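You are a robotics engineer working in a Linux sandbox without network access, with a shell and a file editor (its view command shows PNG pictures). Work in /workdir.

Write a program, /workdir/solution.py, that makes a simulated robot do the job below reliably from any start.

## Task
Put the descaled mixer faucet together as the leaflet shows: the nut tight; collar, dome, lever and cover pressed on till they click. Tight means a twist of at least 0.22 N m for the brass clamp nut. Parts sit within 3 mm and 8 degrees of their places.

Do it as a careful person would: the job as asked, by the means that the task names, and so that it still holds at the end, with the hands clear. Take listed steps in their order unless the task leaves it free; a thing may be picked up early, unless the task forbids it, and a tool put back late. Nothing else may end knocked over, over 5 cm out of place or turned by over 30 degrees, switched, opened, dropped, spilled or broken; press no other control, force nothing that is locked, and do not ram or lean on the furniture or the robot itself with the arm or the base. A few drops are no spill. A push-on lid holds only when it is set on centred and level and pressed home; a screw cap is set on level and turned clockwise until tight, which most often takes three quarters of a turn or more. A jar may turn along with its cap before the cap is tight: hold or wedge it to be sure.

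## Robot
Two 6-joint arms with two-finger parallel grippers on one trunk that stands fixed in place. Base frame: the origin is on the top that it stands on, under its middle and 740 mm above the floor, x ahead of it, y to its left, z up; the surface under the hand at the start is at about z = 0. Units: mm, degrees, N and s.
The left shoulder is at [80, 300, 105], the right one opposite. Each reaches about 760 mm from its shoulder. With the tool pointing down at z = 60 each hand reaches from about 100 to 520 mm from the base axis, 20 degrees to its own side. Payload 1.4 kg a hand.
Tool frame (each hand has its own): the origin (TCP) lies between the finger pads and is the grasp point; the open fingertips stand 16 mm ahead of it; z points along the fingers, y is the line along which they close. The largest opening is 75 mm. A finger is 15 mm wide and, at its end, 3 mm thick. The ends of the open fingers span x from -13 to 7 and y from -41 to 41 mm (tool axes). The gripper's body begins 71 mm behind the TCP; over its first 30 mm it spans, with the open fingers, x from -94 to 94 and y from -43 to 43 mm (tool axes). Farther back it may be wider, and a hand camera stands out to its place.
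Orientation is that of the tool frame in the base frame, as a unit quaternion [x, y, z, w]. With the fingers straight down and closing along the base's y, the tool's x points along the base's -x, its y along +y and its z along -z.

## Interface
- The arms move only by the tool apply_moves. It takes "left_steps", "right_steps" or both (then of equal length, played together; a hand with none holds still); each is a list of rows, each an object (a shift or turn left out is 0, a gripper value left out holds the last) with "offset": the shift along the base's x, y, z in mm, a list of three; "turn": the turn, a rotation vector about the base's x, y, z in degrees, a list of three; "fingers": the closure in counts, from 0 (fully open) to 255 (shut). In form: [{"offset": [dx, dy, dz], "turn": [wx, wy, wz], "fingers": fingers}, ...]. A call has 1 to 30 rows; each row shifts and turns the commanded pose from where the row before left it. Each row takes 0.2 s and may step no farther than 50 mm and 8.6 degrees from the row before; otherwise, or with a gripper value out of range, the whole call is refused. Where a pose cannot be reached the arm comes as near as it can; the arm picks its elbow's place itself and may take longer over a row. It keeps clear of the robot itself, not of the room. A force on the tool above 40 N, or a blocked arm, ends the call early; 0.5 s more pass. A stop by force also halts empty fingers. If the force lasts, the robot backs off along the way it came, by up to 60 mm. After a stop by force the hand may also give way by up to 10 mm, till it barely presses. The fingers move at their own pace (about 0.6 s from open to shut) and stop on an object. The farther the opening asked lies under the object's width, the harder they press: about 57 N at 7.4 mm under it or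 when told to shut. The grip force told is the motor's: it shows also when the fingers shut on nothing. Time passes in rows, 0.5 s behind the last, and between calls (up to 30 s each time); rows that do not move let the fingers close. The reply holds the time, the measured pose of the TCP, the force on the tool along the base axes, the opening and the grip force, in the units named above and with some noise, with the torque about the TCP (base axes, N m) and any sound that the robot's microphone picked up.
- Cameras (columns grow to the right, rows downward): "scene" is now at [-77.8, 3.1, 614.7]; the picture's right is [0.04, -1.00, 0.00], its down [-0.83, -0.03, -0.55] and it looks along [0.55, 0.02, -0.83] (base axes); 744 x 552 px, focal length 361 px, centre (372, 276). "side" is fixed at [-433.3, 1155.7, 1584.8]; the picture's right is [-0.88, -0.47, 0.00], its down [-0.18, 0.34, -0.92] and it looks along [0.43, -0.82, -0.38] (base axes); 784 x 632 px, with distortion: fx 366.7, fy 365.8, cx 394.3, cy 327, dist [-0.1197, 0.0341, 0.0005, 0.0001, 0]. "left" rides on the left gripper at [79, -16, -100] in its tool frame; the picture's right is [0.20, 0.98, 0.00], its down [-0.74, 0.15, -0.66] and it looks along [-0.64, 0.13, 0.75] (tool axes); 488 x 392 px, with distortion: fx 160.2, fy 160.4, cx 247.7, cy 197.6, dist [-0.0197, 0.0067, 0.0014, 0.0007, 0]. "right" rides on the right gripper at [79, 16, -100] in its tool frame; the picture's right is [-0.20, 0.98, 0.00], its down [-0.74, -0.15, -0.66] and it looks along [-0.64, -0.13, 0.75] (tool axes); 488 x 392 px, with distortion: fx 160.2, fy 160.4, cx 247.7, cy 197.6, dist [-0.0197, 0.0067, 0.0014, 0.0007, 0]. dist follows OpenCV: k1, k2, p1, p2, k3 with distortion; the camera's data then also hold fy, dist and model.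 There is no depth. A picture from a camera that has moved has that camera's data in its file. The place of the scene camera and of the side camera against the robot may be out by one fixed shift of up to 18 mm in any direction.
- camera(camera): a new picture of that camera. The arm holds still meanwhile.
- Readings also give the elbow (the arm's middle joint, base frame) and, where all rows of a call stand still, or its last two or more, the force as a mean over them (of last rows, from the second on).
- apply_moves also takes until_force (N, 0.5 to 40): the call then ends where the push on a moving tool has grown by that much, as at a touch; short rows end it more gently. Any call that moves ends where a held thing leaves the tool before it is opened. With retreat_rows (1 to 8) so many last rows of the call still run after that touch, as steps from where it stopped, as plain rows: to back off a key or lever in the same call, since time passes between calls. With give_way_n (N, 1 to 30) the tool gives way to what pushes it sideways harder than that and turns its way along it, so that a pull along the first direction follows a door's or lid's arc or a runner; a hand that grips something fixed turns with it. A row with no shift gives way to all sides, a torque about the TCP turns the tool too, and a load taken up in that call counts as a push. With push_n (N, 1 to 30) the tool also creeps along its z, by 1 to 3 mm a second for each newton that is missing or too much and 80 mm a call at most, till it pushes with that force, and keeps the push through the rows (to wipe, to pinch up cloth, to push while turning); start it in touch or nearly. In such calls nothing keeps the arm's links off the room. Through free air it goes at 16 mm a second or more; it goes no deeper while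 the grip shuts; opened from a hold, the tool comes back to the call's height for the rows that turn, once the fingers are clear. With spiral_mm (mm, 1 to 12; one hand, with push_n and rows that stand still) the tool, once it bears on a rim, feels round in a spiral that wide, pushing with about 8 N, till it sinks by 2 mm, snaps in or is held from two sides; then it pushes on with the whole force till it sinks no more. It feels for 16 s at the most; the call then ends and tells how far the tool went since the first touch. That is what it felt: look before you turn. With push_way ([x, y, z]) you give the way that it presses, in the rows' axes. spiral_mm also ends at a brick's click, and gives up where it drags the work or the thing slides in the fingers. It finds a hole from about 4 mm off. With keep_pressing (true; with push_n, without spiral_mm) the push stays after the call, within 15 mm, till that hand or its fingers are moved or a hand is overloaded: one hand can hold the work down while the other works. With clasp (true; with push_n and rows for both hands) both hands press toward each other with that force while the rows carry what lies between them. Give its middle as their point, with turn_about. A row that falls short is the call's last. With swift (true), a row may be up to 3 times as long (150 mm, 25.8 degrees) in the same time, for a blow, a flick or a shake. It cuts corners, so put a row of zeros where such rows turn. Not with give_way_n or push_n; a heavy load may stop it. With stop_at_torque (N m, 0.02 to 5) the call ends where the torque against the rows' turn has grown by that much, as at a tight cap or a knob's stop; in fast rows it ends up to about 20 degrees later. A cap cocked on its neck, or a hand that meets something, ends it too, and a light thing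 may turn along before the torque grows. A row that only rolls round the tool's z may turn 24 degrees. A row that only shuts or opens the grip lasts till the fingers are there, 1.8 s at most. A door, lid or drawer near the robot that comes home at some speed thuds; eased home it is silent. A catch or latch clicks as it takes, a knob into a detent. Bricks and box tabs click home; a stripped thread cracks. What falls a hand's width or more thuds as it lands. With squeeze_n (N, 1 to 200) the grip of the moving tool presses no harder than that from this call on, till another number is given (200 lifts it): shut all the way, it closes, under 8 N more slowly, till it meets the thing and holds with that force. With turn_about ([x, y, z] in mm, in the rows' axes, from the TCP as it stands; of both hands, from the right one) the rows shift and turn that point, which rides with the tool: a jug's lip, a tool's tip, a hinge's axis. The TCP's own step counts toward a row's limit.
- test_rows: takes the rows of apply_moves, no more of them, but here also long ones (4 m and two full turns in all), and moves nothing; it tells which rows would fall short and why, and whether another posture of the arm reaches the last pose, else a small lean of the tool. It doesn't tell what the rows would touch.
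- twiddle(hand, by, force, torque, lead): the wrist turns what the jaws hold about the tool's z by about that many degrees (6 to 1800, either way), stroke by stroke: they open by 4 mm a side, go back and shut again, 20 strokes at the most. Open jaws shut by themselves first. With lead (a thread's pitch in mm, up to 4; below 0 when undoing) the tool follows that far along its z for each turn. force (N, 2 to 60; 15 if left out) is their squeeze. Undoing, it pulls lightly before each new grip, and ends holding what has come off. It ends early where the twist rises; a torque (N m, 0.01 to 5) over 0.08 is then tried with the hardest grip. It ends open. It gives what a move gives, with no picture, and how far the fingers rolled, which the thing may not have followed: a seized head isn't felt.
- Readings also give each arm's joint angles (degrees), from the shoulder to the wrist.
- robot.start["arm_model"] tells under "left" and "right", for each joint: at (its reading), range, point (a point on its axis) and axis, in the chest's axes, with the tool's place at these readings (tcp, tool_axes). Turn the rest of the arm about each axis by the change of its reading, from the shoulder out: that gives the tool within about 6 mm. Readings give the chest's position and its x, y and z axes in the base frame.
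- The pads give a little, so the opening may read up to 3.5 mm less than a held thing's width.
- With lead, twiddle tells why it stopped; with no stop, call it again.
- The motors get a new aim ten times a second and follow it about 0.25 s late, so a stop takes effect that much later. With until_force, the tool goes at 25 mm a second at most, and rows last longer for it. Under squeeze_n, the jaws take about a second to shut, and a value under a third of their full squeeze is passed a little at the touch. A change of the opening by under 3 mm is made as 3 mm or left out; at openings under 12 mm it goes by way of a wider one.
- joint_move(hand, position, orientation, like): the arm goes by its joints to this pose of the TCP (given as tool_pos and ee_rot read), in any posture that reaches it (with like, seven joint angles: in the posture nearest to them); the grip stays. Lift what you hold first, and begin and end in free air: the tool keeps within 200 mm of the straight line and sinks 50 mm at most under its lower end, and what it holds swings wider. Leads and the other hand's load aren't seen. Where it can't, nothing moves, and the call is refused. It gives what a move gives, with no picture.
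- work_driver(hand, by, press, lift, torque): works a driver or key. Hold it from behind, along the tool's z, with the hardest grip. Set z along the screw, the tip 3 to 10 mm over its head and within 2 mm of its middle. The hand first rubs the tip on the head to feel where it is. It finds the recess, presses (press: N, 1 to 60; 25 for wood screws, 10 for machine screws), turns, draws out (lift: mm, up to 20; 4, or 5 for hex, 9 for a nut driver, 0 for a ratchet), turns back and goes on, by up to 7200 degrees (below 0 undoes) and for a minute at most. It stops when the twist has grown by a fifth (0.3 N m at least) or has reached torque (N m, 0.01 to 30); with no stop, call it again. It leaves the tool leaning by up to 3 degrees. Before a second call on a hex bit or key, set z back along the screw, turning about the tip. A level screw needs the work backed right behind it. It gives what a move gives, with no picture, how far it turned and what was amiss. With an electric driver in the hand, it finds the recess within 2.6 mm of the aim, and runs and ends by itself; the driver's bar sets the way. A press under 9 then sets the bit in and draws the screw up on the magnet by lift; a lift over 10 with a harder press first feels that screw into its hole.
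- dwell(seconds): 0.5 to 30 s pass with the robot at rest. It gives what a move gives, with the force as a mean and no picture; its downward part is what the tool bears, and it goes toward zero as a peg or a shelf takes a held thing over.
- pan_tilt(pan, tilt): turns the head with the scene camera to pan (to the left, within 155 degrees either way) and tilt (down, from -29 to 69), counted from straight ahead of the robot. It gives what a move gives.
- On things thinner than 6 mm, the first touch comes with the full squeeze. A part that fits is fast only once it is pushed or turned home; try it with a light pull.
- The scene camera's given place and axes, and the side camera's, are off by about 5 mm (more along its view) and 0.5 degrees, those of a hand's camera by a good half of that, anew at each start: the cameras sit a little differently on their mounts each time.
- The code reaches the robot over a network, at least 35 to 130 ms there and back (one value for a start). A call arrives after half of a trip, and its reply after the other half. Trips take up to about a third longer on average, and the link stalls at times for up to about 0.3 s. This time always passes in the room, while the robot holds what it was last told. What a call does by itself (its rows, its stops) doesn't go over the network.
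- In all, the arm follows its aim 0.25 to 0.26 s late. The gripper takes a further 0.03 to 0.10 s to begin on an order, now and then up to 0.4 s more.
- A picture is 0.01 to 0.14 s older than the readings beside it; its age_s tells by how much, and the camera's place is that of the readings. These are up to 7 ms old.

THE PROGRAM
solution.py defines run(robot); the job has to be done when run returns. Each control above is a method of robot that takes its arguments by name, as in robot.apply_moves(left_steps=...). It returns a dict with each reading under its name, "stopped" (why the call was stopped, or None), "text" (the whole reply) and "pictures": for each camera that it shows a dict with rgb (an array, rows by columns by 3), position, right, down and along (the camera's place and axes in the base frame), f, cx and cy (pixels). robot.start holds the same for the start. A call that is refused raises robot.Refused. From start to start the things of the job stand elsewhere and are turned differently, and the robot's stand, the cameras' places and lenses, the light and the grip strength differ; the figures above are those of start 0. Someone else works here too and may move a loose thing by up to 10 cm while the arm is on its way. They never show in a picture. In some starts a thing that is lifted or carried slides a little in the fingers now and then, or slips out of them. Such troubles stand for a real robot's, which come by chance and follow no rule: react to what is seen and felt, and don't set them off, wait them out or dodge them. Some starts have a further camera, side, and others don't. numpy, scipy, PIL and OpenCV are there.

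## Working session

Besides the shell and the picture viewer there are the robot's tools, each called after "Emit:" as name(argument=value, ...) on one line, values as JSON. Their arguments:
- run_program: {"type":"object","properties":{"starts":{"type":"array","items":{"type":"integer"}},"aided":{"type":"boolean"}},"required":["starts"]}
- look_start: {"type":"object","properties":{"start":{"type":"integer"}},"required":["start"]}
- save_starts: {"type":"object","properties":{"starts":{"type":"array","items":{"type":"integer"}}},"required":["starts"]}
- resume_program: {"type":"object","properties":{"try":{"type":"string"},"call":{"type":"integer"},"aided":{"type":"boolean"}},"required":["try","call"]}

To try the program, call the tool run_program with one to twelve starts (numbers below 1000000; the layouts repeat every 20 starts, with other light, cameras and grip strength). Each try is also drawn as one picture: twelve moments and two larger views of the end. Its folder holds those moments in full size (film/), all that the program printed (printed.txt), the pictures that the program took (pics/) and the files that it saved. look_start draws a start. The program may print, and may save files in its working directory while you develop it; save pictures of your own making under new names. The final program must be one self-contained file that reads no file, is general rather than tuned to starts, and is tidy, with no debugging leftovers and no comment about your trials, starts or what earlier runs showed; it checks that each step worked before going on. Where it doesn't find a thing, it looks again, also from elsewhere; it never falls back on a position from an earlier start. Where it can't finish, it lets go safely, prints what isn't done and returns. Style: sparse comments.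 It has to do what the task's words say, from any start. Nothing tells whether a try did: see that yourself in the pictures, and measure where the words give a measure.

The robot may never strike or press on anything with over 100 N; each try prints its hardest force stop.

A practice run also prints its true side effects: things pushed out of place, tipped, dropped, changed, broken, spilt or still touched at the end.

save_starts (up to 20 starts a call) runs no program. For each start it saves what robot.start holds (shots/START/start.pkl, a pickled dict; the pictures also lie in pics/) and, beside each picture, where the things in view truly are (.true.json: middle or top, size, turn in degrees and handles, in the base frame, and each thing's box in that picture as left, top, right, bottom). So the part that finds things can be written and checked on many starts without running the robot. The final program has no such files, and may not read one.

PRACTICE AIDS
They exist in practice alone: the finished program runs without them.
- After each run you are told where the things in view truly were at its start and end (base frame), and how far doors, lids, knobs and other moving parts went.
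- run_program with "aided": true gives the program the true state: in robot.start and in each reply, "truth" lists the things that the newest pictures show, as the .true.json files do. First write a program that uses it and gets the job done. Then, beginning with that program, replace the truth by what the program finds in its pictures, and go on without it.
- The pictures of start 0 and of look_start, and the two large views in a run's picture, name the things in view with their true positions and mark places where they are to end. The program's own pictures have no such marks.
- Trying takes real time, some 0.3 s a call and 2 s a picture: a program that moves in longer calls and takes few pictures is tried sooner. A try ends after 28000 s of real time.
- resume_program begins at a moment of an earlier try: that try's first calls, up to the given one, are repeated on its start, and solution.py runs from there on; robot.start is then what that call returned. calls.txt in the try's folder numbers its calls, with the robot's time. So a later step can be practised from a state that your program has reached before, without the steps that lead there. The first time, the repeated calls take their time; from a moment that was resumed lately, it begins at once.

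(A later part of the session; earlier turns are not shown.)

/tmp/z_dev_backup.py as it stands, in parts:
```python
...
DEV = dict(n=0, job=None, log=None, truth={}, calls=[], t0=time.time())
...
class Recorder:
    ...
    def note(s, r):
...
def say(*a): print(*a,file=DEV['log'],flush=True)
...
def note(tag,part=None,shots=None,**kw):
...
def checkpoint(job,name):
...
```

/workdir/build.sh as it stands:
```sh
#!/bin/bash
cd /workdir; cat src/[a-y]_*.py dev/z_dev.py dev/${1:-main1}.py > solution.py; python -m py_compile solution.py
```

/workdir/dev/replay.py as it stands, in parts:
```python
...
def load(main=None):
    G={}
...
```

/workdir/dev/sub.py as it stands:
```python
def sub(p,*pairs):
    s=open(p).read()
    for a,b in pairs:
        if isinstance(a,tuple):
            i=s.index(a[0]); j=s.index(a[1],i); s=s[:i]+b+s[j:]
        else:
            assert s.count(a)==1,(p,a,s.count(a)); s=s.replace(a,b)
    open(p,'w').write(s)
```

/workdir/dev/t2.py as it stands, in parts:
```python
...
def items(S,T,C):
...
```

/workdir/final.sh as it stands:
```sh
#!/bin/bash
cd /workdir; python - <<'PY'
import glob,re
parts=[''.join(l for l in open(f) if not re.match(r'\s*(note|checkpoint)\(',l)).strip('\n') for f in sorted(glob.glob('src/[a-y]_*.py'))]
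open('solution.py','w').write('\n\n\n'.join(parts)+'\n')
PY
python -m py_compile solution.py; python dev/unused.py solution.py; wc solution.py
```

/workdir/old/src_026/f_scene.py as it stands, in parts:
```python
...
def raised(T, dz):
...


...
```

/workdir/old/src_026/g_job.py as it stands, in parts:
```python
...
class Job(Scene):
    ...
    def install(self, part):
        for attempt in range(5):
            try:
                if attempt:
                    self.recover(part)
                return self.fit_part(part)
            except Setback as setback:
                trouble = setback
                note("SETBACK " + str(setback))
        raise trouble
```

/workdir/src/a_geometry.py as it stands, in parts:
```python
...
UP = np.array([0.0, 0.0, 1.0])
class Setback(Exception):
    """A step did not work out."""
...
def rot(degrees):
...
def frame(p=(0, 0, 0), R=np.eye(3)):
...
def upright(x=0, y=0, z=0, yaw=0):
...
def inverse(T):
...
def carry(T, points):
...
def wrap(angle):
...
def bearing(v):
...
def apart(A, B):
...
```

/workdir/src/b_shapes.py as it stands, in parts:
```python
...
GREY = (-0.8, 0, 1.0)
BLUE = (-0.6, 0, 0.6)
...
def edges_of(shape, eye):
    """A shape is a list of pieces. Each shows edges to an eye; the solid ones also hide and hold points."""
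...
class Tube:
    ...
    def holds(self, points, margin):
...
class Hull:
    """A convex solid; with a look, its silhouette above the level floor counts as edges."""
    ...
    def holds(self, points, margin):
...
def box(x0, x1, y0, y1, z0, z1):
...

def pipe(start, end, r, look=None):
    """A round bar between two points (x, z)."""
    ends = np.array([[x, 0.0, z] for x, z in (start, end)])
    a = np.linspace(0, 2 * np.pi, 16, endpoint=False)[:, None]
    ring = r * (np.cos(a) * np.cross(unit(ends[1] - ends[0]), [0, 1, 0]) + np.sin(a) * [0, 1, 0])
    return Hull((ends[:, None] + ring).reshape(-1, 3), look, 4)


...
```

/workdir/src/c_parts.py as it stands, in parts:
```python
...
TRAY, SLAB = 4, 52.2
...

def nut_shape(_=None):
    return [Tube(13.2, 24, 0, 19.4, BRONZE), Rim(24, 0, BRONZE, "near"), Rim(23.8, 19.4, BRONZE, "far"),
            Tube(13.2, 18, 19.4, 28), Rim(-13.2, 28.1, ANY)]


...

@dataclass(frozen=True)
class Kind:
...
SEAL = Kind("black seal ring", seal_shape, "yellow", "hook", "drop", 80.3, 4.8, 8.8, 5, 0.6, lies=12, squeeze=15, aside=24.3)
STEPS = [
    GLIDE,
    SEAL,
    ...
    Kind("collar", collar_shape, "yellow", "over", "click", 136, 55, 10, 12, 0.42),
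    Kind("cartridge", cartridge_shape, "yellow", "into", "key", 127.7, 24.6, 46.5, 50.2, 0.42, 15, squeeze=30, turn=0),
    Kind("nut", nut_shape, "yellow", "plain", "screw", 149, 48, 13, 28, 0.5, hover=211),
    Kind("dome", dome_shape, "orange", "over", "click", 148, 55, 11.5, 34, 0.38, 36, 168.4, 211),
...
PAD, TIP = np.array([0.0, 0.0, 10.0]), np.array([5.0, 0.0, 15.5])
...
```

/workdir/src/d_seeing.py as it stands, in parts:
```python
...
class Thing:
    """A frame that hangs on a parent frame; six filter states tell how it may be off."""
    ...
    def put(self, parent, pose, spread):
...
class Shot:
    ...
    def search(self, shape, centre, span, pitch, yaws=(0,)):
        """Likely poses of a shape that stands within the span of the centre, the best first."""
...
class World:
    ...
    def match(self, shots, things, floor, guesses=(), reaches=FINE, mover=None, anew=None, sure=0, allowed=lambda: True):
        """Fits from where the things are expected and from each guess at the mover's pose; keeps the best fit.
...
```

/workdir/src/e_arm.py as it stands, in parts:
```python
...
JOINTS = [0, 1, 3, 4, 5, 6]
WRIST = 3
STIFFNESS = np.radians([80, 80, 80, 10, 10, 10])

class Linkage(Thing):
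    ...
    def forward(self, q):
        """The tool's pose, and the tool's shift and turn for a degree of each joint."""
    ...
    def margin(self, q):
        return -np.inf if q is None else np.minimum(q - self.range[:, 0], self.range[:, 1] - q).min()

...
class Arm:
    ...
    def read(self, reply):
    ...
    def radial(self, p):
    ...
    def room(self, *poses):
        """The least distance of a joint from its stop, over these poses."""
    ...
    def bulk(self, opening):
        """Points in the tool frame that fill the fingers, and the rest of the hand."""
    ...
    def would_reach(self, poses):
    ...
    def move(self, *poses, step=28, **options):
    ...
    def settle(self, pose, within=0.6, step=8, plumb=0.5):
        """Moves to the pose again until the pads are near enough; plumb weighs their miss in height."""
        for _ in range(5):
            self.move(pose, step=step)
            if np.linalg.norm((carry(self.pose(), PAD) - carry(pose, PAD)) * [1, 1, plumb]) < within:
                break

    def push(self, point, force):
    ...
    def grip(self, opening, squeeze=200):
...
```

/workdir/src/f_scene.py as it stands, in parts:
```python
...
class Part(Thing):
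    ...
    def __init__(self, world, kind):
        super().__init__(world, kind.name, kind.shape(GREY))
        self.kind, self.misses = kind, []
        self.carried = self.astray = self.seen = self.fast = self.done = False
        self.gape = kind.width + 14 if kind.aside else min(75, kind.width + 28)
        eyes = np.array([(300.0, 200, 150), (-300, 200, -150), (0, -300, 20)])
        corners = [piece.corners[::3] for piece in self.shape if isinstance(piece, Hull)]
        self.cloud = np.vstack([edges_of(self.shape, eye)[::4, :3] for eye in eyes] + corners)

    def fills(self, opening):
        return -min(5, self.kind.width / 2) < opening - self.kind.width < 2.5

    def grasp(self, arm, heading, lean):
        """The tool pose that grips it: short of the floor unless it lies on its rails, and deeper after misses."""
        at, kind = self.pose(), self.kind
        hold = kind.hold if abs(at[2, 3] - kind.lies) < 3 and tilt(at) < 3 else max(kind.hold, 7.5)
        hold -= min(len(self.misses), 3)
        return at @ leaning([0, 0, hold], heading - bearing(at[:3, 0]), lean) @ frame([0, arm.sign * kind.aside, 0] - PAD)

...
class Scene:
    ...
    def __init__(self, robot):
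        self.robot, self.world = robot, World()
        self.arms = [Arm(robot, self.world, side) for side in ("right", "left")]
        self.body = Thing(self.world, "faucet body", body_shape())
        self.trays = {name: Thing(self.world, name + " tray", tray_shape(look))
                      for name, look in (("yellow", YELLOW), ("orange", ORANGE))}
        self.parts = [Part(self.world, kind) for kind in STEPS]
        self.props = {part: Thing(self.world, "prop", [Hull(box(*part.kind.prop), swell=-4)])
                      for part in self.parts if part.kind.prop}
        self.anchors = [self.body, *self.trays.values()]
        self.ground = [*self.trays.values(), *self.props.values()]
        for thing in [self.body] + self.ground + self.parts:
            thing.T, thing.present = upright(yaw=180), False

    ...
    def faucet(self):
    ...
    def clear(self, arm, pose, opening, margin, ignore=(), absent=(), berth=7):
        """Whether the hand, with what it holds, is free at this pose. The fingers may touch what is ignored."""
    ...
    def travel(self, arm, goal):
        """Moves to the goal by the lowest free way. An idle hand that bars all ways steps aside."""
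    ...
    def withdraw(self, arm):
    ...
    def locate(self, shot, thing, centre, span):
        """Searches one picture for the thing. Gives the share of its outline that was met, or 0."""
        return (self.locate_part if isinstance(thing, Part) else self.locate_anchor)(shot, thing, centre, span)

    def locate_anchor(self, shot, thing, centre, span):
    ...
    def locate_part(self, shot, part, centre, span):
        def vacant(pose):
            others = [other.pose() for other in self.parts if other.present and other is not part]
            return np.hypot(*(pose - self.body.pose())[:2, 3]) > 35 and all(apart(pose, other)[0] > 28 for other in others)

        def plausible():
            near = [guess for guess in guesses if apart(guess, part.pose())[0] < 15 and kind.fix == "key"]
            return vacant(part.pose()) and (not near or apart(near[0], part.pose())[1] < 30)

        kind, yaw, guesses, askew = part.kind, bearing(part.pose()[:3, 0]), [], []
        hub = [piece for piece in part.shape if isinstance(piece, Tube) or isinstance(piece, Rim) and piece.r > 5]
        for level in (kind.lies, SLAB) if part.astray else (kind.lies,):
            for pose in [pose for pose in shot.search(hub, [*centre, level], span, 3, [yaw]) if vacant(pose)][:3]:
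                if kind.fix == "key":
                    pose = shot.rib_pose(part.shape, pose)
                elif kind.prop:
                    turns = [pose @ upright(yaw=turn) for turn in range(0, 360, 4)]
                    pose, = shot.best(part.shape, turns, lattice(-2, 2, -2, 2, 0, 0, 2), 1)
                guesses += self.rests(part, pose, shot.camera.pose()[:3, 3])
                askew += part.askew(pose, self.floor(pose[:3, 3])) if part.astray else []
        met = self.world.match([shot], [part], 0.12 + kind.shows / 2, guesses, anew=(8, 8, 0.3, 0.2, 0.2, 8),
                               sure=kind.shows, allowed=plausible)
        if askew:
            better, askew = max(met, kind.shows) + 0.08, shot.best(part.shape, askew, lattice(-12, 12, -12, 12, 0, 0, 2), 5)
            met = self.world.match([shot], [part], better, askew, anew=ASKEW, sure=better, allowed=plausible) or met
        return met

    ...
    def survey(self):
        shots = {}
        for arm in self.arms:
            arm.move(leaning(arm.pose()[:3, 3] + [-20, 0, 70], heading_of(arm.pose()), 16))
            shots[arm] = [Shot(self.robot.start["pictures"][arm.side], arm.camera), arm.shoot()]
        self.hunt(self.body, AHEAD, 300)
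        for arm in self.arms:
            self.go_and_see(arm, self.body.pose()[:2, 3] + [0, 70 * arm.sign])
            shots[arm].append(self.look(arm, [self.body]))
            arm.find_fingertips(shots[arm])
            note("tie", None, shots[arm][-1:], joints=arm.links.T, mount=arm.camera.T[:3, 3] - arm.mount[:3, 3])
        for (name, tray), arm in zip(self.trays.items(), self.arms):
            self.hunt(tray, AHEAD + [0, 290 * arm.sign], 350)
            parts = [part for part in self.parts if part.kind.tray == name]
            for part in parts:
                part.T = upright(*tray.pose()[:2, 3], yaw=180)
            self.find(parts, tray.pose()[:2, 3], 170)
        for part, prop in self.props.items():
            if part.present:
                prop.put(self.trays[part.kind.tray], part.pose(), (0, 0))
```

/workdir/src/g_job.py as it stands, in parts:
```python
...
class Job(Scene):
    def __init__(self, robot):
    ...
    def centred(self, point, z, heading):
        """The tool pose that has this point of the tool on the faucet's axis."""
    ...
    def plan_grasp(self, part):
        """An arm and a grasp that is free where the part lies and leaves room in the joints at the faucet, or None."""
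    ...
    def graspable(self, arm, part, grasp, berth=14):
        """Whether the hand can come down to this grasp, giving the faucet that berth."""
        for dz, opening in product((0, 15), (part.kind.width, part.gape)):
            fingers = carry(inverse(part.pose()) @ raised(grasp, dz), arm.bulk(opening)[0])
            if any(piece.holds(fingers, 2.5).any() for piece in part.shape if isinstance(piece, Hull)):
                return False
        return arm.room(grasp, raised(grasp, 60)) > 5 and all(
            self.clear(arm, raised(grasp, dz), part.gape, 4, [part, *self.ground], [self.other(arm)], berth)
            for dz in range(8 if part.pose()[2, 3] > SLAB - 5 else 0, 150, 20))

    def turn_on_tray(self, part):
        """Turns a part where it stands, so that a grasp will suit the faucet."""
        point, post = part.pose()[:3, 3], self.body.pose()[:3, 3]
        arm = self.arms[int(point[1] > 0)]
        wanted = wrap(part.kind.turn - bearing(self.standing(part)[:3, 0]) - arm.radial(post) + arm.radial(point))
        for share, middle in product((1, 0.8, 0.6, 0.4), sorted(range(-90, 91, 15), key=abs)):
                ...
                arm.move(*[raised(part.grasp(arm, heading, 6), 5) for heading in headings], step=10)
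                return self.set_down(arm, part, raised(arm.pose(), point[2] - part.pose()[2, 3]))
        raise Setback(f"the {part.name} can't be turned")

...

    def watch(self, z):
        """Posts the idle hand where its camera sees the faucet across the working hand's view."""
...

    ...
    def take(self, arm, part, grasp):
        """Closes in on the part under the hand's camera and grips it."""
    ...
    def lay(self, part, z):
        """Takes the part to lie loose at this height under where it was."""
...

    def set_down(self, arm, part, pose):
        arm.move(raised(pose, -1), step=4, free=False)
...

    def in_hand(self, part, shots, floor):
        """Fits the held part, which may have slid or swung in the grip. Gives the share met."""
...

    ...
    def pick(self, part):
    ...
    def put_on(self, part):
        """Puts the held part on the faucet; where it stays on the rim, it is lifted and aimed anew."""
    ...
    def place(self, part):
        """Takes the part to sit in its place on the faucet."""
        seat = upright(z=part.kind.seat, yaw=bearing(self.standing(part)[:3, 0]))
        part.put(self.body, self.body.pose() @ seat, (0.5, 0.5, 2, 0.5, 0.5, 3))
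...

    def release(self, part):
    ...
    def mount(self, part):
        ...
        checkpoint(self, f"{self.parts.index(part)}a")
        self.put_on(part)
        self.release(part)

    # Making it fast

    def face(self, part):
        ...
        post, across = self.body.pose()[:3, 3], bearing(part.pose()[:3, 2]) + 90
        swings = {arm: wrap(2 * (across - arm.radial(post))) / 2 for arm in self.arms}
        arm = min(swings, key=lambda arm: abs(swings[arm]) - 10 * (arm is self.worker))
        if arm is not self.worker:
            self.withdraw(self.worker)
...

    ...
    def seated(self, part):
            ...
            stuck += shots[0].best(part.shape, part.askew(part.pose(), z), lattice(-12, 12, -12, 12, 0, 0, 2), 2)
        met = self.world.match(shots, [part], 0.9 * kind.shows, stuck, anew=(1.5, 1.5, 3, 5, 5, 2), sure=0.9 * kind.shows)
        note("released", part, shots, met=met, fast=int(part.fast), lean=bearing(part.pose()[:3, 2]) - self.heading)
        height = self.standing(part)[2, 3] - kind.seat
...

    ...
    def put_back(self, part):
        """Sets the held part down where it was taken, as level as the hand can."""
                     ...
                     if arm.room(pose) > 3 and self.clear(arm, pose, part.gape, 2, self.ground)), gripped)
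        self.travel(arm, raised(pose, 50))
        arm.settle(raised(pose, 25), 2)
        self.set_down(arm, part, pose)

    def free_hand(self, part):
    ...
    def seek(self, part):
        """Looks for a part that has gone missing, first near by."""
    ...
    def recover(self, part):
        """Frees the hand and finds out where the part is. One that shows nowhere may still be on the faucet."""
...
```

```bash
cd /workdir && grep -A14 "left the tool" runs/028_start223/log.txt | cut -c1-170 | sed -n 2,16p; echo; grep -n "SETBACK" runs/028_start223/log.txt | head -8; echo; grep -A8 "left the tool" runs/034_start271/log.txt | cut -c1-170 | head -8; python - <<'E'
import pickle,numpy as np
for run in ('028_start223','034_start271'):
    st,calls=pickle.load(open(f'/workdir/runs/{run}/calls.pkl','rb'))
    for k,(n,kw,r) in enumerate(calls):
        if 'left the tool' in str(r.get('stopped')):
            prev=[c for c in calls[:k] if 'right_tool_pos' in c[2]][-4:]
            print(run,k,[(c[0][:3],c[2]['time'],np.round(c[2]['right_tool_pos']).tolist(),c[2]['right_opening']) for c in prev+[calls[k]]],len(kw['right_steps']))
E
```

```text
[201] SETBACK the right hand lost what it held
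[208] find | body.00 yell.68(9,5,0,2) BR.97(9,7,0) #36 joints=[ 1.4  0.4 -0.1 -2.   0.8  1.7]
[209] plan BR at [ 405.2 -416.2    4. ] t0.0 y-177.9 arm=right heading=-18.6 lean=26.0 post=32.7 room=25.5
[212] approach BR at [ 404.6 -416.4    3.9] t0.0 y-177.9 TRUE [ 396 -423    4] t180 y-170 | yell.54 #37 met=0.92
[217] approach BR at [ 404.5 -416.4    3.9] t0.0 y-177.9 TRUE [ 396 -423    4] t180 y-170 | yell.57 #38 met=0.89
[223] gripped BR at [ 404.5 -416.4    3.9] t0.0 y-177.9 opening=5.1
[225] lifted BR at [ 403.3 -414.8   64.6] t0.2 y-177.6 palm [1 0 0][0 0 0] TRUE [ 393 -423   65] t180 y-165 | #39 met=0.91 opening=4.7
CHECKPOINT 3a call 227 cpu 59
[229] align BR on [ -4.6   0.9 170.3] t0.5 y57.1 palm [2 0 0][0 0 0] TRUE [ -5   1 169] t179 y71 | body.61 | body.76 #40 met=0.83 opening=4.7
[235] align BR on [  0.2  -1.2 167.3] t0.1 y56.4 palm [2 0 0][0 0 0] TRUE [  0  -1 167] t180 y70 | body.58 | body.75 #41 met=0.78 opening=4.7
[249] released BR on [  0.1  -0.3 125.7] t0.1 y56.6 TRUE [  0   0 125] t179 y71 | body.60 | body.75 #42 met=0.75 heard=0
CHECKPOINT 3 call 249 cpu 63
[250] plan WR at [ 356.7 -483.7   12. ] t0.0 y180.0 arm=right heading=-31.8 lean=26.0 post=32.6 room=26.8
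[253] approach WR at [ 355.9 -482.2   12.1] t0.0 y180.0 TRUE [ 345 -488   12] t0 y-169 | yell.62 #43 met=0.76
--

53:[201] SETBACK the right hand lost what it held
113:[423] SETBACK the right hand lost what it held
124:[466] SETBACK the cartridge is nowhere to be seen
135:[509] SETBACK the cartridge is nowhere to be seen
146:[552] SETBACK the cartridge is nowhere to be seen
157:[595] SETBACK the cartridge is nowhere to be seen
168:[638] SETBACK the cartridge is nowhere to be seen
179:[681] SETBACK the cartridge is nowhere to be seen

    apply_moves stopped: stopped in row 8 (right hand): the held thing left the tool; the commanded pose is now the measured one | heard: thud stopped in row 8 (right han
[713] SETBACK the right hand lost what it held
[720] find | body.66(-14,-7,0,-1) yell.65(-22,-8,0,-1) #111 joints=[-0.6 -0.   0.8  4.4  0.6  2.5]
[724] find | body.00 yell.67(-22,-8,0,-1) #112 joints=[-0.6 -0.   0.8  4.4  0.6  2.5]
[728] find | body.64(-14,-8,0,-1) yell.66(-22,-8,0,-1) oran.56(4,-13,0,1) #113 joints=[-0.6 -0.   0.8  4.5  0.6  2.5]
[732] find | body.65(-14,-8,0,-1) yell.66(-22,-8,0,-1) #114 joints=[-0.6 -0.   0.8  4.4  0.6  2.5]
[736] find | body.00 yell.70(-22,-8,0,-1) #115 joints=[-0.6 -0.   0.8  4.5  0.6  2.5]
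[740] find | body.68(-14,-8,0,-1) yell.72(-22,-8,0,-1) oran.73(-10,-19,0,-2) #116 joints=[-0.6 -0.   0.8  4.5  0.6  2.5]
028_start223 200 [('app', 265.4, [415.0, -487.0, 24.0], 18.7), ('app', 266.8, [414.0, -488.0, 25.0], 18.7), ('app', 268.9, [415.0, -485.0, 26.0], 5.1), ('app', 271.3, [419.0, -487.0, 88.0], 5.1), ('app', 274.4, [422.0, -477.0, 180.0], 0.0)] 21
028_start223 422 [('app', 574.1, [243.0, -436.0, 68.0], 52.6), ('app', 575.7, [244.0, -436.0, 56.0], 52.6), ('app', 577.7, [244.0, -436.0, 55.0], 23.8), ('app', 580.1, [241.0, -434.0, 111.0], 23.8), ('app', 583.4, [244.0, -434.0, 218.0], 0.0)] 21
034_start271 712 [('app', 924.8, [273.0, -341.0, 72.0], 53.0), ('app', 926.1, [272.0, -340.0, 72.0], 53.0), ('app', 928.1, [271.0, -340.0, 71.0], 23.8), ('app', 930.5, [268.0, -340.0, 127.0], 23.8), ('app', 934.1, [282.0, -280.0, 239.0], 0.0)] 21
```

```bash
cd /workdir && cat > dev/rel.py <<'E'
"""rel.py GLOB: tabulates the looks at the faucet by whether the fit agrees with the truth"""
import sys,re,glob,collections,numpy as np
T=collections.defaultdict(list)
for f in sorted(glob.glob(f'/workdir/runs/{sys.argv[1]}/log.txt')):
    for l in open(f):
        m=re.search(r'\] released (\w+) on \[(.*?)\] t(\S+) .*TRUE \[(.*?)\] t(\d+).*met=([\d.]+)',l)
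        if not m: continue
        n,p,t,q,tt,met=m.groups(); p=np.array(p.split(),float); q=np.array(q.split(),float); t=float(t); tt=min(int(tt),180-int(tt)); met=float(met)
        if not met: continue
        seats={'WR':(75.3,130.3),'BR':(80.3,125.3),'spou':(85.3,),'coll':(136,),'cart':(127.7,),'nut':(149,),'dome':(148,),'leve':(183,),'cove':(209.2,)}[n]
        good=np.hypot(*(p-q)[:2])<5 and abs(t-tt)<9 and abs(p[2]-q[2]-.45*tt*(n in('WR','BR','coll','dome')))<5
        where='seat' if min(abs(p[2]-s) for s in seats)<2.8 else 'low' if any(-12<p[2]-s<0 for s in seats) else 'high'
        T[n,where,good].append(met)
for k in sorted(T): v=np.array(T[k]); print(*k,len(v),np.percentile(v,[0,10,50,90,100]).round(2).tolist())
E
python dev/rel.py '034_*' | grep -v low; echo; python dev/rel.py '031_*'
```

```text
BR high True 13 [0.68, 0.69, 0.72, 0.77, 0.8]
BR seat False 1 [0.59, 0.59, 0.59, 0.59, 0.59]
BR seat True 19 [0.66, 0.69, 0.76, 0.8, 0.81]
WR high False 2 [0.61, 0.62, 0.65, 0.68, 0.69]
WR high True 1 [0.59, 0.59, 0.59, 0.59, 0.59]
WR seat False 4 [0.54, 0.54, 0.55, 0.56, 0.56]
WR seat True 19 [0.59, 0.68, 0.75, 0.77, 0.78]
cart seat True 2 [0.5, 0.5, 0.5, 0.51, 0.51]
coll high False 3 [0.38, 0.38, 0.4, 0.41, 0.41]
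coll seat True 4 [0.48, 0.5, 0.56, 0.58, 0.58]
dome high False 1 [0.36, 0.36, 0.36, 0.36, 0.36]
nut seat True 1 [0.75, 0.75, 0.75, 0.75, 0.75]
spou high False 17 [0.35, 0.35, 0.36, 0.37, 0.37]
spou seat False 3 [0.35, 0.35, 0.37, 0.49, 0.52]
spou seat True 8 [0.47, 0.5, 0.52, 0.55, 0.6]

BR high False 2 [0.79, 0.79, 0.8, 0.82, 0.82]
BR high True 3 [0.76, 0.76, 0.78, 0.8, 0.8]
BR low True 5 [0.75, 0.75, 0.78, 0.81, 0.82]
BR seat True 24 [0.67, 0.69, 0.74, 0.82, 0.87]
WR high True 2 [0.64, 0.64, 0.66, 0.67, 0.67]
WR seat True 24 [0.58, 0.63, 0.75, 0.8, 0.81]
cart seat True 12 [0.47, 0.47, 0.5, 0.52, 0.55]
coll seat True 12 [0.51, 0.52, 0.55, 0.57, 0.59]
cove seat True 12 [0.73, 0.74, 0.77, 0.81, 0.82]
dome seat True 12 [0.52, 0.52, 0.58, 0.62, 0.63]
leve seat True 12 [0.45, 0.5, 0.54, 0.57, 0.58]
nut seat True 12 [0.69, 0.71, 0.74, 0.78, 0.79]
spou seat True 13 [0.5, 0.52, 0.56, 0.59, 0.59]
```

```bash
cd /workdir && python - <<'E'
import pickle,glob,numpy as np
for f in sorted(glob.glob('runs/034_*/calls.pkl')+glob.glob('runs/031_*/calls.pkl'))[:20]:
    st,_=pickle.load(open(f,'rb')); T={t['name']:t for t in st['truth']}
    if 'faucet leaflet' in T:
        l,o=T['faucet leaflet'],T['orange tray']; print(f[14:17],np.subtract(l['centre'],o['centre'])[:2],l['centre'][:2],l['yaw'],end=' | ')
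print(l)
E
for s in 263 270; do grep -B2 "SETBACK the left hand met" runs/034_start$s/log.txt | grep -v "^--" | cut -c1-150 | sed -n 1,3p; done
```

```text
249 [264.  26.] [627.0, 306.0] -89.0 | 250 [255.  -1.] [618.0, 279.0] -92.0 | 251 [253. -13.] [616.0, 217.0] -88.0 | 252 [249.  32.] [562.0, 312.0] -90.0 | 253 [247.  26.] [610.0, 306.0] -90.0 | 254 [252.  -1.] [618.0, 277.0] -91.0 | 255 [268.  21.] [630.0, 247.0] -91.0 | 256 [259.   7.] [622.0, 287.0] -93.0 | 257 [262. -11.] [625.0, 219.0] -91.0 | 258 [266.   8.] [629.0, 288.0] -91.0 | 259 [260.  -1.] [573.0, 129.0] -93.0 | 260 [260.  23.] [623.0, 303.0] -92.0 | 261 [257.   5.] [620.0, 235.0] -89.0 | 262 [267.   6.] [630.0, 236.0] -89.0 | 263 [252. -16.] [565.0, 114.0] -90.0 | 264 [255.  38.] [618.0, 268.0] -92.0 | 265 [267.  34.] [531.0, 362.0] -90.0 | 266 [273.  43.] [586.0, 373.0] -90.0 | 267 [250.   7.] [563.0, 240.0] -90.0 | 268 [255.   6.] [568.0, 336.0] -91.0 | {'name': 'faucet leaflet', 'centre': [568.0, 336.0, 133.0], 'size': [420.0, 193.0, 265.0], 'yaw': -91.0, 'tilt': 0, 'foot_top_z': [0.0, 265.0]}
[345] released BR on [ 0.   0.  75.4] t0.2 y42.9 TRUE [ 0 -1 75] t0 y65 | body.68 | body.74 #48 met=0.72 fast=0 lean=-101.5
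    apply_moves stopped: stopped in row 3 (left hand): the force on the tool passed its limit at 40 N (the readings are from after the stop); the comm
[353] SETBACK the left hand met something
[1856] approach coll at [450.7 113.4   0.1] t0.0 y-177.7 TRUE [458 116   0] t0 y124 | body.00 #224 met=0.43
    apply_moves stopped: stopped in row 7 (left hand): the force on the tool passed its limit at 40 N (the readings are from after the stop); the comm
[1862] SETBACK the left hand met something
```

View /workdir/start0/pics/000_side.png

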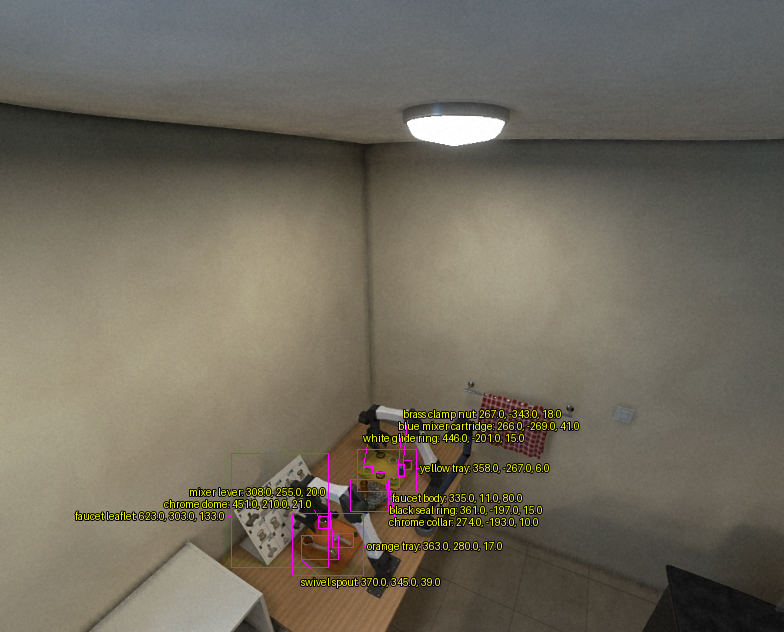

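```bash
cd /workdir && python - <<'E'
import pickle,glob,numpy as np
from scipy.spatial.transform import Rotation as R
for s in (263,270,265,266,272):
    st,calls=pickle.load(open(f'runs/034_start{s}/calls.pkl','rb')); n=0
    for k,(name,kw,r) in enumerate(calls):
        if 'passed its limit' in str(r.get('stopped')) and n<4:
            a='left' if 'left_steps' in kw else 'right'; M=R.from_quat(r[a+'_ee_rot']).as_matrix(); n+=1; o='right' if a=='left' else 'left'
            print(s,k,a,np.round(r[a+'_tool_pos']),'z',M[:,2].round(1),'x',M[:,0].round(1),'F',np.round(r[a+'_ft_force']),'other',np.round(r[o+'_tool_pos']),len(kw[a+'_steps']))
E
```

```text
263 352 left [ 298. -141.  189.] z [-0.1 -0.5 -0.8] x [ 0.2  0.8 -0.5] F [-8. 11. -7.] other [ 168. -208.  196.] 6
263 354 left [ 297. -139.  189.] z [-0.1 -0.5 -0.8] x [ 0.2  0.8 -0.5] F [-6.  9. -7.] other [ 168. -208.  196.] 9
263 459 left [ 297. -138.  188.] z [-0.1 -0.5 -0.8] x [ 0.2  0.8 -0.5] F [-2.  3. -2.] other [ 173. -208.  197.] 7
263 554 left [ 296. -148.  187.] z [ 0.2 -0.5 -0.8] x [-0.4  0.7 -0.5] F [-6. 10. -8.] other [ 172. -208.  200.] 6
270 1600 right [286.  -8.  62.] z [ 0.7  0.2 -0.7] x [-0.7 -0.1 -0.7] F [-2. -0.  4.] other [302. 328. 214.] 6
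270 1861 left [463. 110.  73.] z [ 0.3 -0.5 -0.8] x [-0.3  0.7 -0.6] F [-0.  1.  4.] other [ 175. -214.  205.] 7
270 1867 left [450. 111.  71.] z [ 0.2 -0.5 -0.8] x [-0.3  0.8 -0.5] F [0. 1. 1.] other [ 174. -214.  205.] 6
270 1878 left [455. 115.  70.] z [ 0.3 -0.5 -0.8] x [-0.3  0.7 -0.6] F [-1.  1.  2.] other [ 174. -214.  205.] 7
265 1305 right [290.  66. 160.] z [ 0.2  0.4 -0.9] x [-0.5 -0.8 -0.4] F [1. 1. 6.] other [262. 297. 190.] 5
266 2140 right [316.  14. 148.] z [ 0.2  0.2 -0.9] x [-0.6 -0.8 -0.3] F [0. 1. 3.] other [282. 287. 200.] 5
272 970 left [348.  14. 186.] z [ 0.  -0.4 -0.9] x [-0.2  0.9 -0.4] F [ 2. -0.  6.] other [ 94. -50. 203.] 5
272 1156 left [348.  12. 188.] z [ 0.  -0.4 -0.9] x [-0.2  0.9 -0.4] F [-1.  1.  4.] other [ 96. -46. 198.] 5
272 1386 left [342.   8. 189.] z [ 0.2 -0.4 -0.9] x [-0.4  0.8 -0.5] F [ 2. -1.  8.] other [ 82. -38. 203.] 5
272 2146 left [342. -10. 189.] z [ 0.5 -0.1 -0.9] x [-0.9  0.  -0.5] F [ 0. -1.  2.] other [ 88. -48. 206.] 5
```

```bash
cd /workdir && python - <<'E'
import pickle,glob,numpy as np
np.set_printoptions(precision=0,suppress=True,linewidth=200)
for s,ks in ((263,range(346,355)),(270,range(1853,1862))):
    st,calls=pickle.load(open(f'runs/034_start{s}/calls.pkl','rb'))
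    for k in ks:
        name,kw,r=calls[k]
        if name=='apply_moves':
            a='left' if 'left_steps' in kw else 'right'; rows=kw[a+'_steps']
            print(s,k,a,np.array(r[a+'_tool_pos']),np.array(r[a+'_joint angles'])[[0,1,3,4,5,6]],'sum',np.sum([x.get('offset',[0,0,0]) for x in rows],0),np.sum([x.get('turn',[0,0,0]) for x in rows],0),len(rows),r[a+'_opening'],np.array(r[a+'_ft_force']),str(r['stopped'])[:20])
    print([l for l in r['text'].split('\n') if not l.startswith(('left_','right_','chest','head'))])
E
```

```text
263 347 left [ 300. -141.  204.] [ 58.  38.  38.  72.  71. -37.] sum [-1.  3. -3.] [  0.  -6. -60.] 16 75.0 [-6.  8. -6.] None
263 348 left [ 299. -140.  204.] [ 58.  38.  38.  72.  71. -37.] sum [0 0 0] [0 0 0] 1 44.0 [-0. -1.  1.] None
263 351 left [ 299. -141.  196.] [ 58.  46.  26.  81.  70. -38.] sum [-0. -1. -9.] [ 3.  2. -0.] 8 44.0 [-7.  9. -6.] None
263 352 left [ 298. -141.  189.] [ 58.  44.  31.  78.  70. -38.] sum [ 4.  1. -1.] [ 1. -0.  2.] 6 44.0 [-8. 11. -7.] stopped in row 3 (le
263 353 left [ 297. -139.  189.] [ 58.  44.  31.  79.  70. -38.] sum [0 0 0] [0 0 0] 1 44.0 [-8. 10. -7.] None
263 354 left [ 297. -139.  189.] [ 58.  43.  33.  78.  70. -38.] sum [-4.  6. 55.] [-7. -2.  0.] 9 44.0 [-6.  9. -7.] stopped in row 2 (le
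['time: 511.9', "left joints allow a turn about the tool's z of: [80.0, -30.0]", 'stops so far: 2, the hardest at 40 N', 'stopped in row 2 (left hand): the force on the tool passed its limit at 40 N (the readings are from after the stop); the commanded pose is now the measured one']
270 1854 left [463. 112.  78.] [ 21.  22.  92.  40.  69. -42.] sum [ 123.   11. -130.] [ -1.  -3. -81.] 17 74.9 [-9.  1. -3.] None
270 1856 left [463. 112.  79.] [ 21.  22.  92.  40.  69. -42.] sum [0 0 0] [0 0 0] 1 74.9 [-8.  1. -2.] None
270 1857 left [463. 111.  70.] [ 20.  19.  99.  31.  68. -40.] sum [ -4.   1. -51.] [ 0. -2.  2.] 9 74.9 [-0.  5. 19.] None
270 1858 left [462. 111.  64.] [ 20.  19. 100.  30.  68. -40.] sum [ -7.   7. -33.] [ 4.  1. -2.] 8 74.9 [-4.  9. 29.] None
270 1859 left [460. 111.  61.] [ 20.  19. 101.  30.  67. -41.] sum [ -8.   3. -22.] [ 2.  2. -1.] 7 74.9 [-9. 12. 35.] None
270 1860 left [460. 110.  61.] [ 20.  19. 101.  30.  67. -41.] sum [-2. -2. -2.] [ 0. -0. -1.] 7 74.9 [-7. 14. 36.] None
270 1861 left [463. 110.  73.] [ 20.  18. 100.  30.  67. -42.] sum [-2. -2. -1.] [ 0.  0. -0.] 7 74.9 [-0.  1.  4.] stopped in row 7 (le
['time: 2693.8', "left joints allow a turn about the tool's z of: [70.0, -160.0]", 'stops so far: 2, the hardest at 41 N', 'stopped in row 7 (left hand): the force on the tool passed its limit at 40 N (the readings are from after the stop); the commanded pose is now the measured one']
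```

```bash
cd /workdir && python - <<'E'
import pickle,glob,numpy as np
np.set_printoptions(precision=0,suppress=True,linewidth=200)
out=[]
for f in sorted(glob.glob('runs/031_*/calls.pkl')+glob.glob('runs/029_*/calls.pkl')):
    st,calls=pickle.load(open(f,'rb')); o=f[14:17]
    for a in ('left','right'):
        rs=[(r[a+'_joint angles'][3],np.linalg.norm(r[a+'_ft_force']),k) for k,(n,kw,r) in enumerate(calls) if a+'_steps' in kw and n=='apply_moves']
        m=min(rs); o+=f' {a[0]}{m[0]:.0f}'
    out.append(o)
print(' | '.join(out)); print(np.array(st['arm_model']['left']['range']).tolist())
import sys; sys.path.insert(0,'dev'); import replay; G=replay.load(); W=G['World'](); L=G['Linkage'](W,st['arm_model']['left'],np.array(st['chest position']))
for j3 in (10,15,20,25,30,35,40,50,70):
    J=L.forward(np.array([58,44,j3,78,70,-38.]))[1]; Ji=np.linalg.inv(np.vstack([np.degrees(J[:3])/1000,J[3:]])).T
    print(j3,np.linalg.norm(Ji[:3,1:3],axis=0).round(1).tolist(),end='; ')
E
```

```text
224 l46 r62 | 225 l65 r34 | 226 l67 r54 | 227 l47 r68 | 228 l71 r40 | 229 l56 r49 | 230 l15 r41 | 231 l37 r58 | 232 l44 r47 | 237 l45 r54 | 238 l36 r37 | 239 l24 r28 | 249 l56 r49 | 250 l50 r47 | 251 l43 r59 | 252 l52 r47 | 253 l45 r42 | 254 l55 r51 | 255 l34 r62 | 256 l62 r63 | 257 l52 r53 | 258 l48 r49 | 259 l19 r71 | 260 l48 r50
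[[-148.0, 173.0], [-88.0, 118.0], [0.0, 0.0], [2.0, 175.0], [-88.0, 88.0], [2.0, 178.0], [-118.0, 118.0]]
10 [57.9, 118.4]; 15 [174.7, 357.6]; 20 [34.9, 71.3]; 25 [19.4, 39.6]; 30 [13.6, 27.5]; 35 [10.5, 21.1]; 40 [8.6, 17.1]; 50 [6.4, 12.5]; 70 [4.6, 8.2]; 
```

```bash
cd /workdir && python - <<'E'
import pickle,glob,re,numpy as np
for f in sorted(glob.glob('runs/031_*/calls.pkl')+glob.glob('runs/029_*/calls.pkl')):
    st,calls=pickle.load(open(f,'rb')); tags=[(int(m[1]),m[2]) for m in re.finditer(r'^\[(\d+)\] (\w+ \w+|\w+)',open(f.replace('calls.pkl','log.txt')).read(),re.M)]
    seen={}
    for k,(n,kw,r) in enumerate(calls):
        for a in ('left','right'):
            if n=='apply_moves' and a+'_steps' in kw and r[a+'_joint angles'][3]<43:
                t=next((t for c,t in tags if c>k),'end'); key=a[0]+':'+t; seen[key]=min(seen.get(key,(99,)),(round(r[a+'_joint angles'][3]),round(r[a+'_tool_pos'][2])))
    if seen: print(f[14:17],' '.join(f'{k} {v[0]}(z{v[1]})' for k,v in seen.items()))
E
```

```text
225 r:released BR 37(z246) r:find 34(z250) r:tamped tip 43(z212)
228 r:find 40(z241)
230 l:align spou 36(z202) l:depth spou 37(z199) l:WEDGED spou 39(z171) l:pressed n 38(z174) l:released spou 39(z228) r:find 41(z242) l:approach BR 40(z108) l:find 15(z206)
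231 l:align spou 40(z213) l:released spou 37(z220)
238 l:align spou 41(z208) l:depth spou 40(z196) l:WEDGED spou 39(z196) l:pressed n 38(z181) l:released spou 36(z227) r:find 37(z242) l:released leve 38(z264)
239 l:align spou 33(z191) l:depth spou 37(z203) l:released spou 24(z222) r:find 28(z196)
253 r:tamped tip 42(z209)
255 l:align leve 40(z235) l:released leve 34(z242)
259 l:tamped tip 19(z185) l:pressed n 26(z144) l:released BR 20(z184) l:align spou 36(z193) l:depth spou 42(z188) l:released spou 32(z213) l:align dome 37(z232)
```

```bash
cd /workdir && export OMP_NUM_THREADS=1 && python - <<'E'
import sys; sys.path.insert(0,'dev')
from sub import sub
sub('src/c_parts.py',
('''def nut_shape(''','''def toppled_shape(_=None):
    """The cartridge on its side, with the origin under its neck and x toward its stem."""
    bars = [(-48, -40.3, 17.3, None), (-40.3, -11, 17.3, BLUE), (-11, 2.2, 12.3, BLUE), (2.2, 24.8, 4.8, (-0.2, 0, 0.7))]
    return [pipe((x0, 17.3), (x1, 17.3), r, look, 2.5) for x0, x1, r, look in bars]


def nut_shape('''),
('''@dataclass(frozen=True)''','''def leaflet_shape():
    """The room that the leaflet's stand takes up behind the orange tray."""
    return [Hull(box(-380, -175, -260, 235, 0, 30) + box(-380, -335, -260, 235, 30, 270))]


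@dataclass(frozen=True)'''),
('''STEPS = [
''','''CARTRIDGE = Kind("cartridge", cartridge_shape, "yellow", "into", "key", 127.7, 24.6, 46.5, 50.2, 0.42, 15, squeeze=30, turn=0)
TOPPLED = replace(CARTRIDGE, shape=toppled_shape, fix="none", hold=17.3, shows=0.5)
STEPS = [
'''),
('''    Kind("cartridge", cartridge_shape, "yellow", "into", "key", 127.7, 24.6, 46.5, 50.2, 0.42, 15, squeeze=30, turn=0),
''','''    CARTRIDGE,
'''))
sub('src/b_shapes.py',('def pipe(start, end, r, look=None):','def pipe(start, end, r, look=None, spacing=4):'),('.reshape(-1, 3), look, 4)','.reshape(-1, 3), look, spacing)'))
sub('src/e_arm.py',
('''WRIST = 3
''','''ELBOW, WRIST = 2, 3
# With the elbow straighter than this, friction reads as a great force.
STRETCHED = 28
'''),
('''        return -np.inf if q is None else np.minimum(q - self.range[:, 0], self.range[:, 1] - q).min()''',
'''        return -np.inf if q is None else min(*(q - self.range[:, 0]), *(self.range[:, 1] - q), q[ELBOW] - STRETCHED)'''),
('''        for _ in range(5):
            self.move(pose, step=step)
            if np.linalg.norm((carry(self.pose(), PAD) - carry(pose, PAD)) * [1, 1, plumb]) < within:
                break
''','''        for attempt in range(5):
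            self.move(pose, step=step)
            miss = carry(self.pose(), PAD) - carry(pose, PAD)
            if np.linalg.norm(miss * [1, 1, plumb]) < within:
                break
            if attempt and np.linalg.norm(miss) > 15:
                raise Setback(f"the {self.side} hand is held up")
'''))
sub('src/f_scene.py',
(('''        super().__init__(world, kind.name, kind.shape(GREY))''','''    def fills('''),'''        super().__init__(world, kind.name)
        self.kinds, self.misses = [kind] + [TOPPLED] * (kind is CARTRIDGE), []
        self.carried = self.astray = self.seen = self.fast = self.done = False
        self.become(kind)

    def become(self, kind):
        self.kind, self.shape = kind, kind.shape(GREY)
        self.gape = kind.width + 14 if kind.aside else min(75, kind.width + 28)
        eyes = np.array([(300.0, 200, 150), (-300, 200, -150), (0, -300, 20)])
        corners = [piece.corners[::3] for piece in self.shape if isinstance(piece, Hull)]
        self.cloud = np.vstack([edges_of(self.shape, eye)[::4, :3] for eye in eyes] + corners)

'''),
('''        self.anchors = [self.body''','''        self.leaflet = Thing(self.world, "leaflet", leaflet_shape(), self.trays["orange"])
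        self.leaflet.present, self.spots = False, []
        self.anchors = [self.body'''),
('''        return (self.locate_part if isinstance(thing, Part) else self.locate_anchor)(shot, thing, centre, span)
''','''        if thing in self.anchors:
            return self.locate_anchor(shot, thing, centre, span)
        if thing.present or not thing.astray:
            return self.locate_part(shot, thing, centre, span)
        for kind in thing.kinds:
            thing.become(kind)
            if met := self.locate_part(shot, thing, centre, span):
                return met
        return 0
'''),
('''            return np.hypot(*(pose - self.body.pose())[:2, 3]) > 35 and all(apart(pose, other)[0] > 28 for other in others)
''','''            return (np.hypot(*(pose - self.body.pose())[:2, 3]) > 35 and all(apart(pose, other)[0] > 28 for other in others)
                    and not self.leaflet.holds(pose[None, :3, 3], 10))
'''),
('''        for level in (kind.lies, SLAB) if part.astray else (kind.lies,):
            for pose in [pose for pose in shot.search(hub, [*centre, level], span, 3, [yaw]) if vacant(pose)][:3]:
''','''        shape, yaws = (hub, [yaw]) if hub else (part.shape, range(0, 360, 15))
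        for level in (kind.lies, SLAB) if part.astray else (kind.lies,):
            for pose in [pose for pose in shot.search(shape, [*centre, level], span, 3, yaws) if vacant(pose)][:3]:
'''),
('''                prop.put(self.trays[part.kind.tray], part.pose(), (0, 0))
''','''                prop.put(self.trays[part.kind.tray], part.pose(), (0, 0))
        self.spots = [part.pose()[:2, 3] for part in self.parts if part.present and part.kind.lies == TRAY]
        self.leaflet.present = True
'''))
sub('src/g_job.py',
('''        for dz, opening in product((0, 15), (part.kind.width, part.gape)):
            fingers = carry(inverse(part.pose()) @ raised(grasp, dz), arm.bulk(opening)[0])
            if any(piece.holds(fingers, 2.5).any() for piece in part.shape if isinstance(piece, Hull)):
''','''        middle = part.kind.hold * UP[None]
        jutting = [piece for piece in part.shape if isinstance(piece, Hull) and not piece.holds(middle, 0)]
        for dz, opening in product((0, 15), (part.kind.width, part.gape)):
            fingers = carry(inverse(part.pose()) @ raised(grasp, dz), arm.bulk(opening)[0])
            if any(piece.holds(fingers, 2.5).any() for piece in jutting):
'''),
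('''        """Turns a part where it stands, so that a grasp will suit the faucet."""''','''        """Turns a part where it stands, so that a grasp will suit the faucet. Gives whether it could."""'''),
(('''                return self.set_down(arm, part, raised(arm.pose(), point[2]''','''    def watch('''),'''                self.set_down(part, raised(arm.pose(), point[2] - part.pose()[2, 3]), point[2])
                return True
        return False

    def move_over(self, part, holds, rest=np.eye(4), yaws=range(0, 360, 30)):
        """Takes the part by the first hold that will do, and sets it on a free spot of a tray. Gives whether it could."""
        others = [thing for thing in [self.body, *self.parts, *self.props.values()] if thing.present and thing is not part]
        places = [upright(*spot, TRAY, yaw) @ rest for spot, yaw in product(self.spots, yaws)]
        places = [place for place in places if not any(thing.holds(carry(place, part.cloud), 20) for thing in others)]
        for (heading, lean), arm in product(holds, self.arms):
            grasp = part.grasp(arm, heading, lean)
            if self.graspable(arm, part, grasp, 10) and arm.would_reach([raised(grasp, 60), grasp]):
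                for place in sorted(places, key=lambda place: apart(place, part.pose())[0]):
                    goal = place @ inverse(part.pose()) @ grasp
                    if (arm.room(goal, raised(goal, 60)) > 8 and self.clear(arm, goal, part.gape, 3, [part, *self.ground])
                            and arm.would_reach([raised(goal, 60), goal])):
                        note("move over", part, arm=arm.side, lean=lean, swing=wrap(heading - arm.radial(grasp[:3, 3])), to=place[:2, 3])
                        self.take(arm, part, grasp)
                        arm.move(raised(arm.pose(), 15), raised(arm.pose(), 60), step=12)
                        self.deposit(part, place @ inverse(arm.palm.T @ part.T), TRAY)
                        return True
        return False

    def stand_up(self, part):
        """Stands the toppled cartridge on its foot, or nearly so; else lays it with its stem toward the robot."""
        stem = bearing(part.pose()[:3, 0])
        for short in (0, 8, 16):
            rest = frame([-17.3, 0, 0], rot([0, short - 90, 0])) @ frame([48, 0, 0]) @ frame([0, 0, -34.6 * (short > 0)])
            if self.move_over(part, [(stem, short - 36), (stem + 180, 36 - short)], rest):
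                return True
        return self.move_over(part, product((stem, stem + 180), (0, 15, -15)), yaws=range(120, 241, 30))

    def choose_grasp(self, part):
        """Where no grasp suits, the hands make room, and then the part is turned or moved."""
        for attempt in range(5):
            if part.kind is not TOPPLED and (plan := self.plan_grasp(part)):
                return plan
            if not attempt:
                for arm in self.arms:
                    self.withdraw(arm)
            elif part.kind is TOPPLED and self.stand_up(part):
                self.seek(part)
            elif part.kind is TOPPLED or not (part.kind.turn is not None and self.turn_on_tray(part)
                                              or self.move_over(part, product(range(0, 360, 20), (0, 12, -12, 24)))):
                break
        part.present = False
        raise Setback(f"no grasp suits the {part.name}")

'''),
(('''    def set_down(self''','''    def in_hand('''),'''    def set_down(self, part, pose, z):
        arm = self.worker
        arm.move(raised(pose, -1), step=4, free=False)
        arm.grip(part.gape)
        self.lay(part, z)
        arm.move(raised(arm.pose(), 60))
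        arm.grip(75)

    def deposit(self, part, pose, z):
        self.travel(self.worker, raised(pose, 50))
        self.worker.settle(raised(pose, 25), 2)
        self.set_down(part, pose, z)

'''),
('''        self.travel(arm, raised(pose, 50))
        arm.settle(raised(pose, 25), 2)
        self.set_down(arm, part, pose)
''','''        self.deposit(part, pose, lay[2, 3])
'''),
('''        seat = upright(z=part.kind.seat, yaw''','''        part.become(part.kinds[0])
        seat = upright(z=part.kind.seat, yaw'''),
('''        self.put_on(part)
        self.release(part)
''','''        self.put_on(part)
        self.release(part)
        part.astray = False
'''),
('''        swings = {arm: wrap(2 * (across - arm.radial(post))) / 2 for arm in self.arms}
''','''        swings = {arm: wrap(2 * (across - arm.radial(post))) / 2 for arm in self.arms
                  if arm is self.worker or arm.room(self.centred(TIP, part.kind.hover + 15, arm.radial(post))) > 8}
'''),
('''        met = self.world.match(shots, [part], 0.9 * kind.shows, stuck, anew=(1.5, 1.5, 3, 5, 5, 2), sure=0.9 * kind.shows)
''','''        least = 0.1 + 0.85 * kind.shows if part.astray else 0.9 * kind.shows
        met = self.world.match(shots, [part], least, stuck, anew=(1.5, 1.5, 3, 5, 5, 2), sure=least)
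'''))
E
echo done
```

```text
done
```

```bash
cd /workdir && export OMP_NUM_THREADS=1 && python - <<'E'
import sys; sys.path.insert(0,'dev')
from sub import sub
sub('src/g_job.py',("frame([-17.3, 0, 0], rot([0, short - 90, 0])) @ frame([48, 0, 0]) @ frame([0, 0, -34.6 * (short > 0)])","frame([17.3, 0, 0], rot([0, short - 90, 0])) @ frame([48, 0, 0])"))
sub('src/f_scene.py',("        hold -= min(len(self.misses), 3)\n","        hold -= min(len(self.misses), 3) * (kind.top < 12)\n"))
E
cat > dev/main10.py <<'E'
def main(job):
    s=int(os.getcwd().split('start')[-1]); rng=np.random.default_rng(s); job.survey(); job.watch=lambda z:None
    job.hunt=lambda *a:(_ for _ in ()).throw(Setback('not near'))
    def regain(part,n=4):
        for k in range(n):
            try:
                job.recover(part); checkpoint(job,f'd{len(DEV["calls"])}'); job.pick(part); say('REGAINED',part.name,k); return True
            except Setback as e: note('SETBACK '+str(e))
        say('GAVE UP',part.name); job.free_hand(part)
    cart=job.parts[6]; job.pick(cart)
    for rep in range(2):
        arm=job.worker; at=cart.pose(); way=rng.uniform(0,360)
        for d in way+np.arange(0,360,40):
            R=rot(48*rot([0,0,d])[0]); goal=frame([*at[:2,3],32],R@at[:3,:3])@inverse(arm.palm.T@cart.T)
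            if arm.room(goal)>5 and job.clear(arm,goal,60,3,job.ground) and arm.would_reach([goal]): break
        job.travel(arm,goal); note('INJECT topple',cart); arm.grip(50); arm.opening=0.
        if not regain(cart): break
    else: job.put_back(cart)
    part=job.parts[[5,7,8,10][s%4]]; job.pick(part); arm=job.worker
    for k in range(40):
        p=carry(job.body.pose(),[rng.uniform(-40,40),rng.choice([-1,1])*rng.uniform(62,75),SLAB]); goal=upright(*p,rng.uniform(0,360))@inverse(arm.palm.T@part.T)
        if arm.room(goal,raised(goal,50))>5 and job.clear(arm,raised(goal,8),part.gape,3) and arm.would_reach([goal]): break
    job.deposit(part,goal,SLAB); part.present=False; note('INJECT slab',part); regain(part,3)
E
./final.sh && ./build.sh main10
```

```text
unused local edges {'eye'}
never read: []
undefined: set()
long lines: []
 1792 10575 88044 solution.py
```

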